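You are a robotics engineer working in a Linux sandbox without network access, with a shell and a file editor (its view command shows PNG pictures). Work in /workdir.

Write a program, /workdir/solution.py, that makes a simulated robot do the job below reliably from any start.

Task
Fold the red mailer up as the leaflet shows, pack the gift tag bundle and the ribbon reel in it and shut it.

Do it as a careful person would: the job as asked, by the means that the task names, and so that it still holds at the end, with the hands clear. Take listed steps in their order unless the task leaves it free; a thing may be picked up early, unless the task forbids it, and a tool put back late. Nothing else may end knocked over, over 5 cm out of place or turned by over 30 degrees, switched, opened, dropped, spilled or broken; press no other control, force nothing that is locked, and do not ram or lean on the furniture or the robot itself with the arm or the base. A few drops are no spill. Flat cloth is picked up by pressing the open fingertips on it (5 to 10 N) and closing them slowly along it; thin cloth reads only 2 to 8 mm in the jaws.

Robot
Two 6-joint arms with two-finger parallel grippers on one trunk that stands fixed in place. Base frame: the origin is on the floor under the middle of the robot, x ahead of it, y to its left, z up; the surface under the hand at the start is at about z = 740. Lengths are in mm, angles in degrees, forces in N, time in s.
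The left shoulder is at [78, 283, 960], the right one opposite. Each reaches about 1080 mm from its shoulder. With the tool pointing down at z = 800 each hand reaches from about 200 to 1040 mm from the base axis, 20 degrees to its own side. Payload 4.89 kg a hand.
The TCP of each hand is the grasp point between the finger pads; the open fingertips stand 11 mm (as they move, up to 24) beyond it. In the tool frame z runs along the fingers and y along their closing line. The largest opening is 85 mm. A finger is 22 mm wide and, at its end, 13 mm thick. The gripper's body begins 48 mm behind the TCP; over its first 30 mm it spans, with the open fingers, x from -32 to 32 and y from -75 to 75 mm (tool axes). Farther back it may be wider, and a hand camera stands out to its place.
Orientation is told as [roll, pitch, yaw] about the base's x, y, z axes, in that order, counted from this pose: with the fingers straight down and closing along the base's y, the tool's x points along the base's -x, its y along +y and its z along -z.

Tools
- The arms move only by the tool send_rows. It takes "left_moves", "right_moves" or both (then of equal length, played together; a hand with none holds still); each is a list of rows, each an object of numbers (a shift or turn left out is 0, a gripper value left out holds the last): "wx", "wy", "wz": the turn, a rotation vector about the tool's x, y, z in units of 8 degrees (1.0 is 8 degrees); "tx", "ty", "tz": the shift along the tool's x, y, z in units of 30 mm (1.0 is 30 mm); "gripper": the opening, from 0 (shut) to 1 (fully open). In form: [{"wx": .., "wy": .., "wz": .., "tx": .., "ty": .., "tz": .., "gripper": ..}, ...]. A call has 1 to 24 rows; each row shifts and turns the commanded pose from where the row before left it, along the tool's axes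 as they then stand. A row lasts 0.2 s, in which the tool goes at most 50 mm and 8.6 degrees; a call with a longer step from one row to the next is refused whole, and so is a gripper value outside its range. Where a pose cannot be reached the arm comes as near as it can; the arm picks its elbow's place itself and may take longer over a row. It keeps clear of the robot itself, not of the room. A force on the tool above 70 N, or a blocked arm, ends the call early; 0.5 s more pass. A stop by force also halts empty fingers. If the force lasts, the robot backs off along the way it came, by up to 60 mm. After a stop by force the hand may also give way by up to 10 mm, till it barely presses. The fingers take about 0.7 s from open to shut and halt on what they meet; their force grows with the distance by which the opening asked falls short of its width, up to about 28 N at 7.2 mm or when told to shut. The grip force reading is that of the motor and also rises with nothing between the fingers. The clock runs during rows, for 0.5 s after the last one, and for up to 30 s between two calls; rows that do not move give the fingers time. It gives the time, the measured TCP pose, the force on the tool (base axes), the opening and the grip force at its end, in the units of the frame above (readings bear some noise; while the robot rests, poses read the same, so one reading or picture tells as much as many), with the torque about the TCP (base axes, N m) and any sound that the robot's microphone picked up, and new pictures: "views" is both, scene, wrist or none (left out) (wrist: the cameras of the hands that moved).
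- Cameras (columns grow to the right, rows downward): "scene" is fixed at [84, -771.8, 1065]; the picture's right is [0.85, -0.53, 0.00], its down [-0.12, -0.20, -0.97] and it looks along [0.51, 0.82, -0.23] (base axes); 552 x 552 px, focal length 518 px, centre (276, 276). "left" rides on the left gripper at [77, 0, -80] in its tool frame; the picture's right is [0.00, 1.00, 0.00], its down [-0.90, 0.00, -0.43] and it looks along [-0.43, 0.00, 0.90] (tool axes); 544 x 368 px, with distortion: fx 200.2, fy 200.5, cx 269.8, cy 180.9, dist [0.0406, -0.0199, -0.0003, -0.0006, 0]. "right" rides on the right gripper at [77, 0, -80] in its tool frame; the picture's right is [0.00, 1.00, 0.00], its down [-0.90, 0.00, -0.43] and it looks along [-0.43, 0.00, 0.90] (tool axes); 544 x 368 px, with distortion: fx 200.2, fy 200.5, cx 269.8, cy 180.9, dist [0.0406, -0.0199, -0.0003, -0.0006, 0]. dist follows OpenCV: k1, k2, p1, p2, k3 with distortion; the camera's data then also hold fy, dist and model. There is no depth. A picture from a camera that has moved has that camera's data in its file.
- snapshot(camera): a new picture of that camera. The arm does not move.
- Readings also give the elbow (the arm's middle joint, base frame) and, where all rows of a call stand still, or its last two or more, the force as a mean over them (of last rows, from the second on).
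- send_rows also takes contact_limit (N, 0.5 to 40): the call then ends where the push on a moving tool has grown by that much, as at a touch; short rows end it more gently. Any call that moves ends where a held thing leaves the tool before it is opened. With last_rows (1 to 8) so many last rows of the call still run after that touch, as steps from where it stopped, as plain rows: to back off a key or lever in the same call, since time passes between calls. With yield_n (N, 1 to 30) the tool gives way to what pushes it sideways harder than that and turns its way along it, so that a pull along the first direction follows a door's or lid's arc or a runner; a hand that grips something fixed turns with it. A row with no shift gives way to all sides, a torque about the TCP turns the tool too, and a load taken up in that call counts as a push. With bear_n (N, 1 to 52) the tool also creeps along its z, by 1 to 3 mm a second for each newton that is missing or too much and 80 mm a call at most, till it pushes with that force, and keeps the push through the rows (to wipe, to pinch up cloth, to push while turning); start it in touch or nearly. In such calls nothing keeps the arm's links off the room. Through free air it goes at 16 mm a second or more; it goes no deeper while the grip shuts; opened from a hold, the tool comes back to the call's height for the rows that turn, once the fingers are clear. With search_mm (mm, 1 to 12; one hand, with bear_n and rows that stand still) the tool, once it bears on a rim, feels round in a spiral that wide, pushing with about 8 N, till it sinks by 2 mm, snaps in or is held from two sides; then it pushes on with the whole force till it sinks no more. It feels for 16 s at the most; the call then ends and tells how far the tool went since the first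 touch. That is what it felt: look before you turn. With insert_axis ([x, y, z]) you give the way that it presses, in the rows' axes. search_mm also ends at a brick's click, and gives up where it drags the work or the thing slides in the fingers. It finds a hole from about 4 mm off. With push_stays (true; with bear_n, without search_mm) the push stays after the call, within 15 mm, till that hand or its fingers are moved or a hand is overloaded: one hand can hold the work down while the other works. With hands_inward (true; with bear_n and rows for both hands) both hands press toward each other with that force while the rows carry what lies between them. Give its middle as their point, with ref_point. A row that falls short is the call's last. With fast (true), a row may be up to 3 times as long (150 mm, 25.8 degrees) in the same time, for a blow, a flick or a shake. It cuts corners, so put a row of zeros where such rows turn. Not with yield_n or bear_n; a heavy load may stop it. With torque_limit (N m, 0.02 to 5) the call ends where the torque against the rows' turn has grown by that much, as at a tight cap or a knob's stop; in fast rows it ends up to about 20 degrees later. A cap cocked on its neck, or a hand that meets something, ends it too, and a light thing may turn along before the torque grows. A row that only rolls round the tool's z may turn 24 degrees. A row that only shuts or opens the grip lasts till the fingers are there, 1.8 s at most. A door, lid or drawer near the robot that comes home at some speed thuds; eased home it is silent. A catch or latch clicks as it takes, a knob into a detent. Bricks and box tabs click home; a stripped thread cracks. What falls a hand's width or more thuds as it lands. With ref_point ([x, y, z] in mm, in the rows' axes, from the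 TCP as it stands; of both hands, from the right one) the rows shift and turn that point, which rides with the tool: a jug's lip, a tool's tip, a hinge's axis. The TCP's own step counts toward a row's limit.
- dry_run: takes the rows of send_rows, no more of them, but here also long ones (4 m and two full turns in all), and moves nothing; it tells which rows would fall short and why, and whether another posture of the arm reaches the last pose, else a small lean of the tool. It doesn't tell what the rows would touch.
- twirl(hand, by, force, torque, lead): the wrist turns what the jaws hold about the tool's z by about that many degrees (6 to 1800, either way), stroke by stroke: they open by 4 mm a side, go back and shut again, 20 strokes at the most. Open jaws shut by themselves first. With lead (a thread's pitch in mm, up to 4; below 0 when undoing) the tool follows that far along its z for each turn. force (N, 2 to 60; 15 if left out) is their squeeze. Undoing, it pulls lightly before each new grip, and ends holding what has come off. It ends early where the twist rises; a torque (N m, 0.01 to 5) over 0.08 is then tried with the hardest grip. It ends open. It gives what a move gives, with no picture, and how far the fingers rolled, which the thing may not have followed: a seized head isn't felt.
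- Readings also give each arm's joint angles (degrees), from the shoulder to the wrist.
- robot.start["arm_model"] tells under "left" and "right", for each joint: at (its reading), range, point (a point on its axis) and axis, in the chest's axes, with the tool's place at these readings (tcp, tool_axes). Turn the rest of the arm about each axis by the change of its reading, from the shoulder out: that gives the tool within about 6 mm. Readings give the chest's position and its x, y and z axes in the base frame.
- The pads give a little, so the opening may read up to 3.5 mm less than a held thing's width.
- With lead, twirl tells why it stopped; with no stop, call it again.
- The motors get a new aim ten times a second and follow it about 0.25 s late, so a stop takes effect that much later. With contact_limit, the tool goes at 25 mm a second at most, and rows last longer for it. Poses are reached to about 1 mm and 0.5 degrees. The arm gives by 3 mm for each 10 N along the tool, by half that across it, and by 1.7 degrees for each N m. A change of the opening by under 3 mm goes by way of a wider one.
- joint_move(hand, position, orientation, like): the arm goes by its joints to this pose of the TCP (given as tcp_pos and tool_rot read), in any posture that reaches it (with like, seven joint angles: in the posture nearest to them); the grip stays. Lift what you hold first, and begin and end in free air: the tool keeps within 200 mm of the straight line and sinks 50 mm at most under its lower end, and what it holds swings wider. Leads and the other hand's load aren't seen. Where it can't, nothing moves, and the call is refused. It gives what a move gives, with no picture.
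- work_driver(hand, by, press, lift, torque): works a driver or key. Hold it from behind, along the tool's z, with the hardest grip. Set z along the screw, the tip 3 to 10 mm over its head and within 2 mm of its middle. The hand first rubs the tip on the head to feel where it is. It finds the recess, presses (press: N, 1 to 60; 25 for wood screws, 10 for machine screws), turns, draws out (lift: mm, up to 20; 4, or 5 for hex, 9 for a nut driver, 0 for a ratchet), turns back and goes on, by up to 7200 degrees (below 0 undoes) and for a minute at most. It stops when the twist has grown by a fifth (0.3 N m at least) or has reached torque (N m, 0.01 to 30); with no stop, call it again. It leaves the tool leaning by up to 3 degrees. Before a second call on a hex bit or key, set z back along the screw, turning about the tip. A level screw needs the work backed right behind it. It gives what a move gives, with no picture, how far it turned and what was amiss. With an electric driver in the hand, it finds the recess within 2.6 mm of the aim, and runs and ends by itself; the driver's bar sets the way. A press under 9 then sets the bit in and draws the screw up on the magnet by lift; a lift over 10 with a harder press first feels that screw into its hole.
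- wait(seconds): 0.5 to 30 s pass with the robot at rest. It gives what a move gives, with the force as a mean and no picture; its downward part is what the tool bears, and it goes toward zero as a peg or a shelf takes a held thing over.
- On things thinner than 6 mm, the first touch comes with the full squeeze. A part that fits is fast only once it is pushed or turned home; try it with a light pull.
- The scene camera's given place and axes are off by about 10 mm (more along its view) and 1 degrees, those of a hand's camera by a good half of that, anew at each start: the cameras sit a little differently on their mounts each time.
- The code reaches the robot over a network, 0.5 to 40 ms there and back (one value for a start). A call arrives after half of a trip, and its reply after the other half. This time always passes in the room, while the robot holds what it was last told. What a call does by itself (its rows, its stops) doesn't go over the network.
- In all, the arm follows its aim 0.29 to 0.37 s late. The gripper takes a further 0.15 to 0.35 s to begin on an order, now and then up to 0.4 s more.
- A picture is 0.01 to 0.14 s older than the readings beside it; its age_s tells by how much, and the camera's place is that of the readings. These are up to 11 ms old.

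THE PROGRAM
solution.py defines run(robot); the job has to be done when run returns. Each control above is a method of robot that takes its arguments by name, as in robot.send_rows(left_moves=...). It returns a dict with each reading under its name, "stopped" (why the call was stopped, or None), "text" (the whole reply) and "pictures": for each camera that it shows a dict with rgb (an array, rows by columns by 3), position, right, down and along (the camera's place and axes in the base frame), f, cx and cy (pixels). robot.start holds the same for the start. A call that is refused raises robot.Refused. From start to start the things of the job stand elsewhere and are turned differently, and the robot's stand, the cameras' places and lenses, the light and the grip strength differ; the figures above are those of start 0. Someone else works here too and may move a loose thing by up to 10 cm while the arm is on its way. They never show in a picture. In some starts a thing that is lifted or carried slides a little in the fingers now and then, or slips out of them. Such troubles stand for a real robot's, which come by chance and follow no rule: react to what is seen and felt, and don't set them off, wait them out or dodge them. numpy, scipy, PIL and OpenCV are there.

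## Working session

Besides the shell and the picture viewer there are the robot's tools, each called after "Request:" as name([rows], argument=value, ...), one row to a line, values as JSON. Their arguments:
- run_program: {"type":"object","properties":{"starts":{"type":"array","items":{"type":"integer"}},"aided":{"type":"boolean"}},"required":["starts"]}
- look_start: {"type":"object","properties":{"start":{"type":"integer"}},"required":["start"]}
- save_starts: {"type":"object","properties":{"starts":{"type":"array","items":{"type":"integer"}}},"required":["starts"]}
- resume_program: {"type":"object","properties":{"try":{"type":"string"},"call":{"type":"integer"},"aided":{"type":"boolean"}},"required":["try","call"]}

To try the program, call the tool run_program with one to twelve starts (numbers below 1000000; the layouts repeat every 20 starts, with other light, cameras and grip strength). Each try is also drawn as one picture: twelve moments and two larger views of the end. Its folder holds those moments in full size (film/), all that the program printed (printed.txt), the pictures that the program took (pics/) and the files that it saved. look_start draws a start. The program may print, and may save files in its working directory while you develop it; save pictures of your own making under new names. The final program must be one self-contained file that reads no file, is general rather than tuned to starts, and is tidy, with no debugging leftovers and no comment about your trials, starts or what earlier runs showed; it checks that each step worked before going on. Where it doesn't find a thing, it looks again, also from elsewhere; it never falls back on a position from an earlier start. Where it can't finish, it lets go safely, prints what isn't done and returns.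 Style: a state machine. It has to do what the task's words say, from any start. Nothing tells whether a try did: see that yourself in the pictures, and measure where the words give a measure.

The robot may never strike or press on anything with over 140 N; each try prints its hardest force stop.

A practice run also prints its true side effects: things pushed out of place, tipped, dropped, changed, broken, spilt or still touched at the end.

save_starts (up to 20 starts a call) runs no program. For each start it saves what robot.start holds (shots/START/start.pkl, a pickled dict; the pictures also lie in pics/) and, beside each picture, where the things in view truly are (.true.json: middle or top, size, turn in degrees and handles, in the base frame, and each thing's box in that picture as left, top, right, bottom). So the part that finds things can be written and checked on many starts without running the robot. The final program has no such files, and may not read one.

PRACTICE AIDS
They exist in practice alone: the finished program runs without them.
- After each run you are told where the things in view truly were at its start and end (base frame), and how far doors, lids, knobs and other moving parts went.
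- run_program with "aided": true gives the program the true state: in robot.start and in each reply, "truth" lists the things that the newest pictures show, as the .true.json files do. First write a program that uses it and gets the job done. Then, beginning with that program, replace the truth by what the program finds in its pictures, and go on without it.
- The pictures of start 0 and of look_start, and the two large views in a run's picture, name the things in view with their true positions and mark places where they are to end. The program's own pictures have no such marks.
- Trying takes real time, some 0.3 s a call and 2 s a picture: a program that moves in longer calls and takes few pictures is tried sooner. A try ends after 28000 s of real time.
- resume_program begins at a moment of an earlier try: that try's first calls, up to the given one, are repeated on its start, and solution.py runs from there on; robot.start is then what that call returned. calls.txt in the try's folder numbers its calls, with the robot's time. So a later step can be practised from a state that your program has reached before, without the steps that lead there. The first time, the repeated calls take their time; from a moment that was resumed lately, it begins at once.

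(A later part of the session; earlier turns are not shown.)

View /workdir/my/a.png

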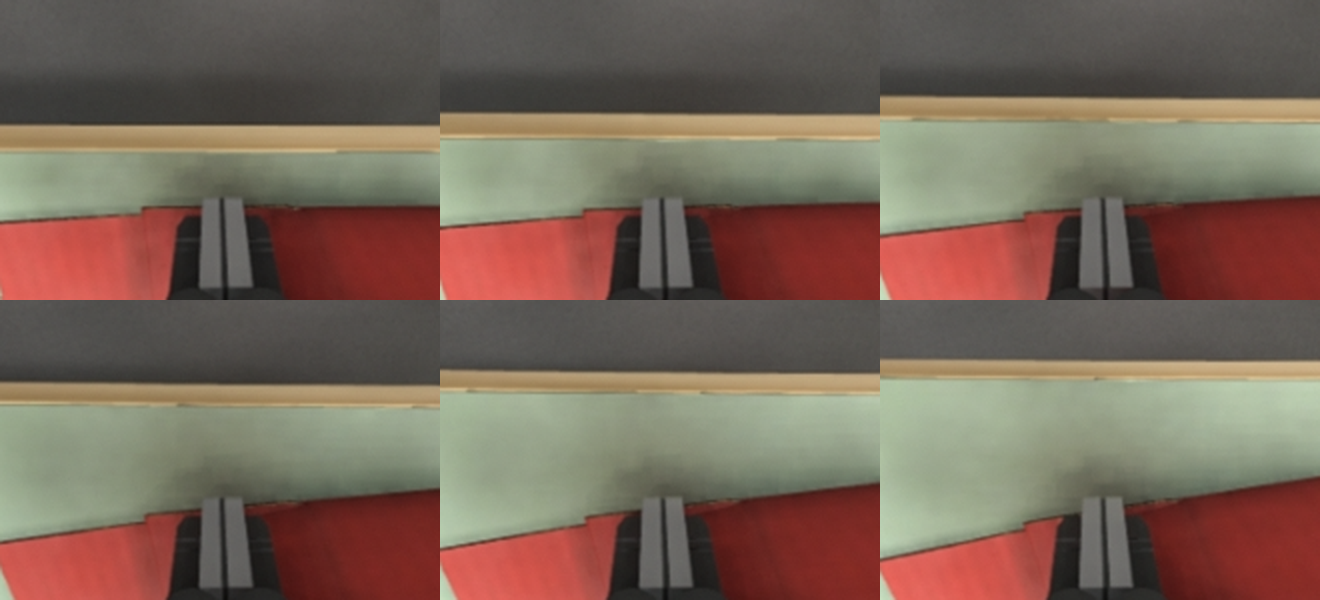

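```bash
cd /workdir && ls && wc -l src/* my/*.py && cat src/a_geom.py src/c_rig.py
```

```text
L
b.py
my
pics
runs
shots
solution.py
src
start0
  114 src/a_geom.py
  196 src/b_vision.py
  155 src/c_rig.py
  296 src/d_job.py
   72 my/bundle.py
   26 my/cam.py
  113 my/check.py
  143 my/dev.py
   22 my/e1.py
   23 my/e2.py
    1 my/layouts.py
  105 my/lib.py
   12 my/list_truth.py
   21 my/mod.py
   12 my/mont.py
   13 my/t1.py
   29 my/t2.py
    9 my/x.py
 1362 total
from collections import namedtuple

import cv2
import numpy as np
from scipy.ndimage import map_coordinates
from scipy.spatial.transform import Rotation

HANDS = ("left", "right")
SIDE = {"left": -1, "right": 1}
OTHER = {"left": "right", "right": "left"}


def vec(*values):
    return np.array(values, float)


def sin(degrees):
    return np.sin(np.radians(degrees))


def cos(degrees):
    return np.cos(np.radians(degrees))


def wrap(degrees):
    return (degrees + 180) % 360 - 180


def turn(axis, degrees):
    axis = np.eye(3)["xyz".index(axis)] if isinstance(axis, str) else vec(*axis)
    return cv2.Rodrigues(axis / np.linalg.norm(axis) * np.radians(degrees))[0]


# ------------------------------------------------------------------------------------------------ the mailer
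# Mailer frame: origin on the table under the middle of the base, X to the right, Y toward the lid, Z up.
CARD = 1.6
WALL_Y, LID_Y, FLAP_Y = 50.9, 108.3, 207.8
SIDE_X, TOP_X, INNER_X, EDGE_X = 80.9, 137.9, 142.7, 198.3
EAR_X, WING_X, WING_EDGE_X = 78.5, 72.5, 121.4


def panel_table():
    """name -> (parent, point on the crease, crease axis, outline in the flat blank)"""
    def symmetric(half):
        return half + [(-x, y) for x, y in reversed(half) if x]

    ear = [(EAR_X, 52.7), (120.8, 52.7), (125.4, 57.7), (125.4, 90.6), (100.5, 105), (EAR_X, 106.6)]
    wing = [(WING_X, 110.5), (81, 112), (89, 115.3), (97, 121), (105, 129), (113.5, 140), (WING_EDGE_X, 152.4),
            (WING_EDGE_X, 185.8), (WING_X, 203.3)]
    front = [(0, -97.5), (7.4, -100.6), (10.5, -108.2), (EAR_X, -108.2), (EAR_X, -WALL_Y)]
    flap = [(68.3, FLAP_Y), (68.3, 237.3), (66.2, 247.3), (57.5, 256.5), (46.8, 259.2)]
    table = {
        "base": (None, None, None, symmetric([(SIDE_X, -WALL_Y), (SIDE_X, WALL_Y)])),
        "front": ("base", (0, -WALL_Y), (-1, 0), symmetric(front)),
        "back": ("base", (0, WALL_Y), (1, 0), symmetric([(EAR_X, WALL_Y), (EAR_X, LID_Y)])),
        "lid": ("back", (0, LID_Y), (1, 0), symmetric([(WING_X, LID_Y), (WING_X, FLAP_Y)])),
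        "flap": ("lid", (0, FLAP_Y), (1, 0), symmetric(flap)),
    }
    for hand, s in SIDE.items():
        for name, parent, outline in (
                ("front ear", "front", [(x, -y) for x, y in ear]),
                ("back ear", "back", ear),
                ("outer", "base", [(SIDE_X, -52.2), (TOP_X, -52.2), (TOP_X, 52.2), (SIDE_X, 52.2)]),
                ("top", f"{hand} outer", [(TOP_X, -48.8), (INNER_X, -48.8), (INNER_X, 48.8), (TOP_X, 48.8)]),
                ("inner", f"{hand} top", [(INNER_X, -48.7), (EDGE_X, -45.8), (EDGE_X, 45.8), (INNER_X, 48.7)]),
                ("wing", "lid", wing)):
            table[f"{hand} {name}"] = (parent, (s * outline[0][0], 0), (0, -s), [(s * x, y) for x, y in outline])
    return table


PANELS = panel_table()


class Mailer:
    """Where the mailer is (x, y, z, yaw) and how far each of its creases is folded, in degrees."""

    def __init__(self, x, y, z, yaw):
        self.state = {"x": x, "y": y, "z": z, "yaw": yaw, **{name: 0.0 for name in PANELS if name != "base"}}

    def __getitem__(self, key):
        return self.state[key]

    def but(self, changes):
        other = Mailer(0, 0, 0, 0)
        other.state = {**self.state, **changes}
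        return other

    @property
    def origin(self):
        return vec(self["x"], self["y"], self["z"])

    @property
    def axes(self):
        return turn("z", self["yaw"])

    def to_world(self, points):
        return np.asarray(points, float) @ self.axes.T + self.origin

    def to_local(self, points):
        return (np.asarray(points, float) - self.origin) @ self.axes

    def frames(self):
        """name -> (R, t), which take a point of the flat blank to where it now is in the base frame."""
        frames = {"base": (self.axes, self.origin)}
        for name, (parent, point, axis, _) in PANELS.items():
            if parent:
                R, t = frames[parent]
                fold, pivot = turn((*axis, 0), self[name]), vec(*point, CARD / 2)
                frames[name] = (R @ fold, t + R @ (pivot - fold @ pivot))
        return frames

    def outlines(self):
        return {name: np.array([(x, y, CARD / 2) for x, y in PANELS[name][3]]) @ R.T + t
                for name, (R, t) in self.frames().items()}


# ------------------------------------------------------------------------------------------------ moving
Pose = namedtuple("Pose", "position axes opening")
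DOWN = np.diag([-1.0, 1, -1])
WIDEST = 85.0
GIVE = vec(0.15, 0.15, 0.3)  # mm for each newton, along the tool's axes
PAD_X, PAD_Y = 11.0, 6.5  # half the width of a pad, and its thickness


class Trouble(Exception):
    """A step did not work."""


def tip_length(opening):
    """How far the fingertips stand beyond the TCP."""
    return float(np.interp(opening, [0, 20, 42.5, 60, 75, 85], [24.3, 24.3, 22.5, 19.3, 15, 11]))


def hand_pose(frame, point, camera=-90, lean=0, toward=0, opening=0, offset=(0, 0)):
    """The pose with the fingertips at `point` of `frame`.

    The hand's camera stands out along the heading `camera`; then the hand leans by `lean` to the heading `toward`.
    `offset` (tool x, y) picks a point of the tips' plane other than its middle."""
    axes = frame.axes @ turn((-sin(toward), cos(toward), 0), lean) @ turn("z", camera + 180) @ DOWN
    return Pose(frame.to_world(point) - axes @ vec(*offset, tip_length(opening)), axes, opening)


def clasp(mailer, panel, point, origin, camera, opening=0):
    """The pose with the fingers astride `panel` and, once shut, their tips at its `point`.

    They come from the heading `origin`, and the camera is to the left (1) or right (-1) of that heading.
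    Point and heading are those of the flat blank."""
    R, t = mailer.frames()[panel]
    x, z = camera * vec(-sin(origin), cos(origin), 0), -vec(cos(origin), sin(origin), 0)
    axes = R @ np.array([x, np.cross(z, x), z]).T
    return Pose(R @ vec(*point, CARD / 2) + t - axes[:, 2] * tip_length(0), axes, opening)


def backed(pose, distance, opening=None):
    return shifted(pose, -distance * pose.axes[:, 2], opening)


def shifted(pose, shift, opening=None):
    return Pose(pose.position + shift, pose.axes, pose.opening if opening is None else opening)


def raised(pose, height, opening=None):
    return shifted(pose, vec(0, 0, height), opening)


def tip_of(pose):
    return pose.position + pose.axes[:, 2] * tip_length(pose.opening)


class Arms:
    """Both arms. Turns paths of poses into the rows that the robot takes, and keeps track of what was ordered."""

    def __init__(self, robot):
        self.robot, self.reading = robot, robot.start
        self.aim, self.pressing = {}, set()
        for hand in HANDS:
            self.aim[hand] = self.pose(hand)._replace(opening=min(WIDEST, max(0.0, self.opening(hand))))

    def opening(self, hand):
        return self.reading[f"{hand}_opening"]

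    def force(self, hand):
        return vec(*self.reading.get(f"{hand}_mean force", self.reading[f"{hand}_force"]))

    def pose(self, hand):
        axes = Rotation.from_euler("xyz", self.reading[f"{hand}_tool_rot"], degrees=True).as_matrix() @ DOWN
        return Pose(vec(*self.reading[f"{hand}_tcp_pos"]), axes, self.opening(hand))

    def tip(self, hand):
        return tip_of(self.pose(hand))

    def sync(self, hand):
        """Takes the order that the hand follows from where it is and how far its load bends it."""
        position, axes, _ = self.pose(hand)
        force = self.force(hand)
        if np.linalg.norm(force) > 3:
            position = position - axes @ (GIVE * (force @ axes))
        self.aim[hand] = Pose(position, axes, self.aim[hand].opening)

    def move(self, paths, step=45, spin=8, hold=0, **options):
        """Leads each hand of `paths` (hand -> poses) through its poses; returns why it was stopped, if it was."""
        paths = {hand: [path] if isinstance(path, Pose) else list(path) for hand, path in paths.items()}
        poses = {hand: [self.aim[hand]] for hand in paths}
        for i in range(max(map(len, paths.values()))):
            legs = {hand: (poses[hand][-1], path[min(i, len(path) - 1)]) for hand, path in paths.items()}
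            turns = {hand: Rotation.from_matrix(a.axes.T @ b.axes).as_rotvec() for hand, (a, b) in legs.items()}
            count = max(max(np.linalg.norm(b.position - a.position) / step,
                            np.degrees(np.linalg.norm(turns[hand])) / spin, 1) for hand, (a, b) in legs.items())
            for share in np.linspace(0, 1, int(np.ceil(count - 1e-6)) + 1)[1:]:
                for hand, (a, b) in legs.items():
                    poses[hand].append(Pose(a.position + share * (b.position - a.position),
                                            a.axes @ cv2.Rodrigues(share * turns[hand])[0], b.opening))
        rows = {hand: [self.row(a, b) for a, b in zip(path, path[1:] + path[-1:] * hold)] +
                [{"tx": 0.0}] * max(hold - 1, 0) for hand, path in poses.items()}
        total = len(next(iter(rows.values())))
        for first in range(0, total, 24):
            self.reading = self.robot.send_rows(**{f"{hand}_moves": rows[hand][first:first + 24] for hand in rows},
                                                **options)
            for hand, path in poses.items():
                self.aim[hand] = path[min(first + 24, len(path) - 1)]
                if self.reading["stopped"] or "bear_n" in options:
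                    self.sync(hand)
            if self.reading["stopped"]:
                break
        return self.reading["stopped"]

    @staticmethod
    def row(a, b):
        shift = (b.position - a.position) @ a.axes / 30
        spin = Rotation.from_matrix(a.axes.T @ b.axes).as_rotvec(degrees=True) / 8
        row = {key: round(float(value), 6) for key, value in zip(("tx", "ty", "tz", "wx", "wy", "wz"), (*shift, *spin))}
        if b.opening != a.opening:
            row["gripper"] = float(np.clip(b.opening / WIDEST, 0, 1))
        return row

    def go(self, paths, **options):
        """A move that nothing should stop."""
        stopped = self.move(paths, **options)
        if stopped:
            raise Trouble(f"the arm was stopped: {stopped}")

    def feel(self, hand, shift, limit=2.5, step=1.2):
        """Creeps by `shift` and tells whether the hand touched something on the way."""
        return bool(self.move({hand: shifted(self.aim[hand], shift)}, step=step, contact_limit=limit))

    def press(self, hand, force):
        """Presses straight down with `force` and keeps doing so."""
        axis = [float(a) for a in vec(0, 0, -1) @ self.aim[hand].axes]
        self.pressing.add(hand)
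        self.go({hand: self.aim[hand]}, hold=5, bear_n=force, push_stays=True, insert_axis=axis)

    def ease_off(self, hand):
        """Ends the push of `press`."""
        if hand in self.pressing:
            self.pressing.remove(hand)
            goal = raised(self.pose(hand), 12, self.aim[hand].opening)
            self.sync(hand)
            if self.move({hand: goal}, step=8, hold=2):
                self.go({hand: goal}, hold=2)
            self.sync(hand)

    def grip(self, hand, opening):
        self.go({hand: self.aim[hand]._replace(opening=opening)})

    def wait(self, seconds):
        self.reading = self.robot.wait(seconds=seconds)

    def picture(self, hand):
        return self.robot.snapshot(camera=hand)["pictures"][hand]
```

```bash
cd /workdir && cat src/d_job.py
```

```text
# ------------------------------------------------------------------------------------------------ the job
TABLE_Z = 740.0
FACING = -90  # the mailer's yaw with its front wall toward the robot
WALL = LID_Y - WALL_Y
FIRST = "survey"


def bench(x, y):
    """A frame on the table with the axes of a mailer that faces the robot."""
    return Mailer(x, y, TABLE_Z, FACING)


def heading(hand, degrees):
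    """A heading that is given for the right side, mirrored for the left."""
    return degrees if hand == "right" else 180 - degrees


def twist(pose):
    """The heading of the hand's camera in the base frame, 0 to 360: the wrist cannot pass through 0."""
    quaternion = Rotation.from_matrix(pose.axes @ DOWN).as_quat()
    return (np.degrees(2 * np.arctan2(quaternion[2], quaternion[3])) + 180) % 360


def halfway(a, b):
    upright = turn("z", (twist(a) + twist(b)) / 2 + 180) @ DOWN
    half = Rotation.from_matrix(a.axes.T @ b.axes).as_rotvec() / 2
    axes = upright if abs(twist(a) - twist(b)) > 120 else a.axes @ cv2.Rodrigues(half)[0]
    return Pose((a.position + b.position) / 2, axes, b.opening)


class Job:
    def __init__(self, robot):
        self.arms = Arms(robot)
        self.mounts = {hand: np.zeros(6) for hand in HANDS}
        self.mailer = None
        self.edge = 435
        self.items = {}

    def step(self, state):
        return getattr(self, state)()

    # ---- getting about
    def ceiling(self):
        return max(outline[:, 2].max() for outline in self.mailer.outlines().values()) + 35

    def travel(self, goals, **options):
        """Leads each hand through the free air above the mailer to its goal, or along its list of them."""
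        paths = {}
        for hand, goal in goals.items():
            self.arms.ease_off(hand)
            goal = [goal] if isinstance(goal, Pose) else goal
            up, over = (raised(pose, max(0, self.ceiling() - tip_of(pose)[2])) for pose in (self.arms.aim[hand], goal[0]))
            paths[hand] = [up, halfway(up, over), over, *goal]
        self.arms.go(paths, hold=2, **options)
        for hand in goals:
            self.arms.sync(hand)

    def at(self, point, **options):
        return hand_pose(self.mailer, point, **options)

    def crease(self, x, y, turned):
        """A frame at a point of the flat blank, turned so that the panel to be folded lies along its -Y."""
        return Mailer(*self.mailer.to_world((x, y, 0)), self.mailer["yaw"] + turned)

    # ---- looking
    def views(self, hands=HANDS):
        return [View(hand, self.arms.picture(hand), self.mounts[hand]) for hand in hands]

    def locate(self, views, creases=()):
        spread = {"x": 8, "y": 8, "yaw": 3, **{name: 15 for name in creases}}
        self.mailer, count = fit_mailer(views, self.mailer, spread)
        return count

    def inspect(self, expected):
        """Looks at the mailer from both sides; `expected` tells how its creases should have changed."""
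        self.mailer = self.mailer.but(expected)
        frame = bench(*self.mailer.origin[:2])
        height = max(130, self.ceiling() - TABLE_Z)
        self.travel({hand: hand_pose(frame, (125 * s, 10, height), heading(hand, -50), 10, heading(hand, -50), WIDEST)
                     for hand, s in SIDE.items()})
        self.locate(self.views(), creases=[name for name in expected if name in PANELS])

    def survey(self):
        frame = bench(570, 0)
        self.arms.go({hand: hand_pose(frame, (190 * s, 0, 330), lean=8, toward=90, opening=WIDEST)
                      for hand, s in SIDE.items()}, hold=2)
        views = self.views()
        self.mailer = find_blank(views, TABLE_Z)
        frame = bench(*self.mailer.to_world((0, 50, 0))[:2])
        for x, y, camera, lean in ((125, -10, -90, 10), (110, -20, -10, 0)):
            self.arms.go({hand: hand_pose(frame, (x * s, y, 160), heading(hand, camera), lean, 90, WIDEST)
                          for hand, s in SIDE.items()}, hold=2)
            views += self.views()
        self.mailer, count = fit_mailer(views, self.mailer, {"x": 20, "y": 20, "yaw": 5}, self.mounts,
                                        (20, 14, 10, 7, 5, 4, 3, 3))
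        return "clear_bench"

    # ---- the two things to pack
    def find_item(self, name):
        t = self.arms.robot.T[{"bundle": "gift tag bundle", "reel": "ribbon reel"}[name]]
        return Mailer(*t["centre"][:2], TABLE_Z, t["yaw"] if name == "bundle" else 0)

    def pick(self, hand, name):
        item, width = self.find_item(name), {"bundle": 44, "reel": 52}[name]
        camera = min((0, 180), key=lambda c: abs(wrap(item["yaw"] + c - 180))) if name == "bundle" else 180
        grasp = hand_pose(item, (0, 0, 4), camera, opening=width)
        self.travel({hand: grasp._replace(opening=WIDEST)})
        self.arms.grip(hand, width - 10)
        self.arms.go({hand: raised(self.arms.aim[hand], 50)})

    def clear_bench(self):
        for name, hand, y in (("bundle", "left", 330), ("reel", "right", -310)):
            self.pick(hand, name)
            goal = hand_pose(bench(self.edge + 70, y), (0, 0, 4.5), opening=self.arms.opening(hand))
            self.travel({hand: goal._replace(opening=self.arms.aim[hand].opening)})
            self.arms.grip(hand, WIDEST)
            self.arms.go({hand: raised(self.arms.aim[hand], 100)})
        return "fold_front"

    # ---- folding
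    def pry(self, hand, frame, length, until=40):
        """Lifts the flat panel along the -Y of `frame` by pressing on its edge and swinging that up."""
        def at(radius, angle, floor=0):
            return hand_pose(frame, (0, -radius * cos(angle), radius * sin(angle) + floor), offset=(-PAD_X, 0))

        self.arms.go({hand: at(length + 5, 0, 4)}, hold=2)
        self.arms.feel(hand, vec(0, 0, -6))
        floor = frame.to_local(self.arms.tip(hand))[2] + 0.2
        for depth in (2, 4, 6):
            self.arms.go({hand: at(length - depth, 0, floor)}, step=3, hold=2)
            push = -self.arms.force(hand) @ frame.axes[:, 1]
            if push > 3:
                break
        else:
            raise Trouble("no edge was felt")
        edge = -frame.to_local(self.arms.tip(hand))[1] - PAD_X + 0.1 * push
        self.arms.go({hand: at(edge + 4, 0, floor)}, hold=2)
        self.arms.sync(hand)
        angles = [0, 0, 0, 3, 8, 14, *range(20, until, 7), until]
        path = [at(edge, 0, floor), *(at(edge - 3, angle, floor) for angle in angles)]
        self.arms.go({hand: [*path, at(edge + 6, until - 12), at(edge + 6, 15)]})

    def rising(self, frame, length, start, until):
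        """The flat of the fingers following the edge of a panel that has been pried up."""
        return [hand_pose(frame, (0, -(length - 0.5) * cos(a), max(3, length * sin(a) - 16)), offset=(-PAD_X, 0))
                for a in np.linspace(start, until, int((until - start) / 7) + 2)]

    def fold_front(self):
        m = self.mailer
        worker = "left" if sin(m["yaw"] - 90) > 0 else "right"
        holder = OTHER[worker]
        side = "right" if m.to_local(vec(60, -420 * SIDE[holder], TABLE_Z))[0] > 0 else "left"
        s, way = SIDE[side], heading(side, 45)
        self.travel({holder: self.at((35 * s, 42, 5), camera=way, lean=30, toward=way, offset=(PAD_X, 0)),
                     worker: hand_pose(self.crease(-20 * s, -WALL_Y, 0), (0, -WALL - 16, 45))})
        self.arms.press(holder, 30)
        self.locate(self.views())
        frame = self.crease(-20 * s, -WALL_Y, 0)
        self.pry(worker, frame, WALL)
        path = [hand_pose(frame, (0, y, z), offset=(-PAD_X, 0)) for y, z in ((-62, 3), (0, 35), (15, 32), (27, 26), (34, 23))]
        self.arms.go({worker: [path[0], *self.rising(frame, WALL, 8, 65), *path[1:]]}, step=10)
        self.arms.wait(12)
        self.arms.go({worker: [hand_pose(frame, (0, y, z), offset=(-PAD_X, 0)) for y, z in ((15, 38), (-25, 45))]}, step=15)
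        self.inspect({"front": 80})
        if self.mailer["front"] < 60:
            raise Trouble("the front wall does not stand")
        return "place"

    def place(self):
        m = self.mailer
        start = (m["yaw"] - FACING + 180) % 360 - 180
        hand = "left" if m.to_world((0, -WALL_Y, 0))[1] > 0 else "right"

        def pinch(mailer, opening):
            return clasp(mailer, "front", (0, -WALL_Y - 22), -90, 1 if start < 0 else -1, opening)

        self.travel({OTHER[hand]: self.rest(OTHER[hand])})
        self.travel({hand: pinch(m, 40)})
        self.arms.grip(hand, 0)
        goal = vec(self.edge + 80, 0)
        shares = np.linspace(0, 1, 12)
        path = [pinch(m.but({"x": m["x"] + t * (goal[0] - m["x"]), "y": m["y"] + t * (goal[1] - m["y"]),
                             "yaw": FACING + (1 - t) * start}), 0) for t in shares]
        self.arms.go({hand: path}, step=20, spin=5)
        self.arms.grip(hand, 40)
        self.inspect({"x": goal[0], "y": goal[1], "yaw": FACING, "front": m["front"]})
        return "raise_wing"

    def rest(self, hand):
        return hand_pose(bench(self.edge + 80, 0), (330 * SIDE[hand], 0, 180), opening=WIDEST)

    def raise_wing(self):
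        self.travel({"left": self.at((-10, 165, 5), camera=180, lean=15, toward=180, offset=(PAD_X, 0)),
                     "right": hand_pose(self.crease(WING_X, 168, 90), (0, -65, 45))})
        self.arms.press("left", 30)
        self.locate(self.views())
        frame = self.crease(WING_X, 168, 90)
        self.pry("right", frame, WING_EDGE_X - WING_X)
        path = self.rising(frame, WING_EDGE_X - WING_X, 8, 64)
        self.arms.go({"right": [shifted(path[0], -5 * frame.axes[:, 1]), *path, *path[::-2]]}, step=10)
        self.inspect({"right wing": 28})
        return "raise_lid"

    def behind_lid(self, x, radius, angle):
        """The right hand reaching in from the side, with the flat of its fingers on the outside of the lid."""
        point = (x, WALL_Y + radius * cos(angle), radius * sin(angle))
        return self.at(point, camera=180 + min(angle, 90), lean=57, toward=0, offset=(PAD_X, 0))

    def raise_lid(self):
        def by_wing(angle, radius=31, opening=0):
            mailer = self.mailer.but({"back": angle, "lid": 0, "right wing": 52})
            return clasp(mailer, "right wing", (WING_X + radius, 163), 22, -1, opening)

        self.travel({"left": self.on_side_flap("left"),
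                     "right": by_wing(0, 75, 46)})
        self.arms.press("left", 30)
        self.locate(self.views(), creases=["right wing"])
        self.arms.go({"right": by_wing(0, opening=46)}, step=15, hold=2)
        self.arms.grip("right", 0)
        self.arms.go({"right": [by_wing(angle) for angle in range(0, 81, 5)]}, hold=2)
        self.views()
        self.arms.go({"right": [by_wing(angle) for angle in range(75, 39, -5)]})
        self.arms.grip("right", 30)
        self.arms.go({"right": [by_wing(40, 75, 30), self.behind_lid(150, 105, 22)]})
        self.mailer = self.mailer.but({"back": 40})
        return "fold_back"

    def fold_back(self):
        self.locate(self.views(), creases=["right wing", "back", "lid"])
        path = [self.behind_lid(66, np.interp(angle, (60, 100), (105, 78)), angle) for angle in (*range(22, 140, 10), 146)]
        self.arms.go({"right": path}, step=12)
        self.arms.wait(25)
        path = [self.behind_lid(66, 78, angle) for angle in (125, 105, 85, 65)] + [self.behind_lid(160, 78, 65)]
        self.arms.go({"right": path}, step=20)
        self.mailer = self.mailer.but({"back": 87, "lid": 2})
        frame = self.crease(15, -WALL_Y, 0)
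        path = [hand_pose(frame, (0, y, z), offset=(-PAD_X, 0)) for y, z in ((-35, 35), (0, 35), (15, 32), (27, 26), (34, 23))]
        self.travel({"right": path[0]})
        self.arms.go({"right": path}, step=10)
        self.arms.wait(20)
        self.arms.go({"right": [hand_pose(frame, (0, y, z), offset=(-PAD_X, 0)) for y, z in ((15, 38), (-25, 45))]}, step=15)
        self.inspect({"front": 86, "back": 87, "lid": 2, "right wing": 22})
        return "fold_ears"

    def on_side_flap(self, hand):
        way = heading(hand, 0)
        return self.at((170 * SIDE[hand], 0, 5), camera=way, lean=15, toward=way, opening=60, offset=(PAD_X, 0))

    def ear_pose(self, hand, end, angle):
        """The shut fingers behind an ear that is folded by `angle`.

        At the back they lean away from the lid, and from the ear too, so that they push low on it."""
        def over(angles, values):
            return np.interp(angle, angles, values)

        radius, gap = (30, 13.5) if end == "front" else (over((40, 110), (35, 30)), over((90, 140), (11, 14)))
        x = SIDE[hand] * (EAR_X + radius * cos(angle) + gap * sin(angle))
        y = WALL_Y - radius * sin(angle) + gap * cos(angle)
        if end == "front":
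            return self.at((x, -y, 23))
        return self.at((x, y, 12), camera=heading(hand, over((0, 50, 90, 120), (0, -40, -80, -90))),
                       lean=over((30, 90), (38, 26)), toward=heading(hand, over((0, 50, 90, 130), (28, -15, -50, -80))))

    def hold_front(self, hand):
        """Takes the front wall near the hand's own end, which keeps both it and the mailer in place."""
        s = SIDE[hand]
        pose = clasp(self.mailer.but({"front": 86}), "front", (47 * s, -WALL_Y - 30), -90 + 28 * s, s, 35)
        self.travel({hand: [backed(pose, 50), pose]})
        self.arms.grip(hand, 0)

    def let_go(self, hand, opening=35, distance=50):
        self.arms.grip(hand, opening)
        self.arms.go({hand: backed(self.arms.aim[hand], distance)})

    def fold_ear(self, hand, end):
        s = SIDE[hand]
        start = shifted(self.ear_pose(hand, end, 0), self.mailer.axes @ vec(0, 22 if end == "back" else -18, 0))
        self.travel({hand: [shifted(start, self.mailer.axes @ vec(40 * s, 0, 10)), start]})
        self.arms.go({hand: [self.ear_pose(hand, end, angle) for angle in range(0, 161, 10)]}, step=10)
        self.arms.wait(6)
        path = [self.ear_pose(hand, end, angle) for angle in (140, 115, 90, 70)]
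        self.arms.go({hand: [*path, backed(path[-1], 60)]}, step=20)

    def fold_ears(self):
        for hand in ("right", "left"):
            self.hold_front(OTHER[hand])
            for end in ("back", "front"):
                self.fold_ear(hand, end)
            self.let_go(OTHER[hand])
            self.inspect({f"{hand} {end} ear": 88 for end in ("back", "front")} | {"front": 85, "back": 83})
        return "roll_side"

    def roll_side(self):
        return None
```

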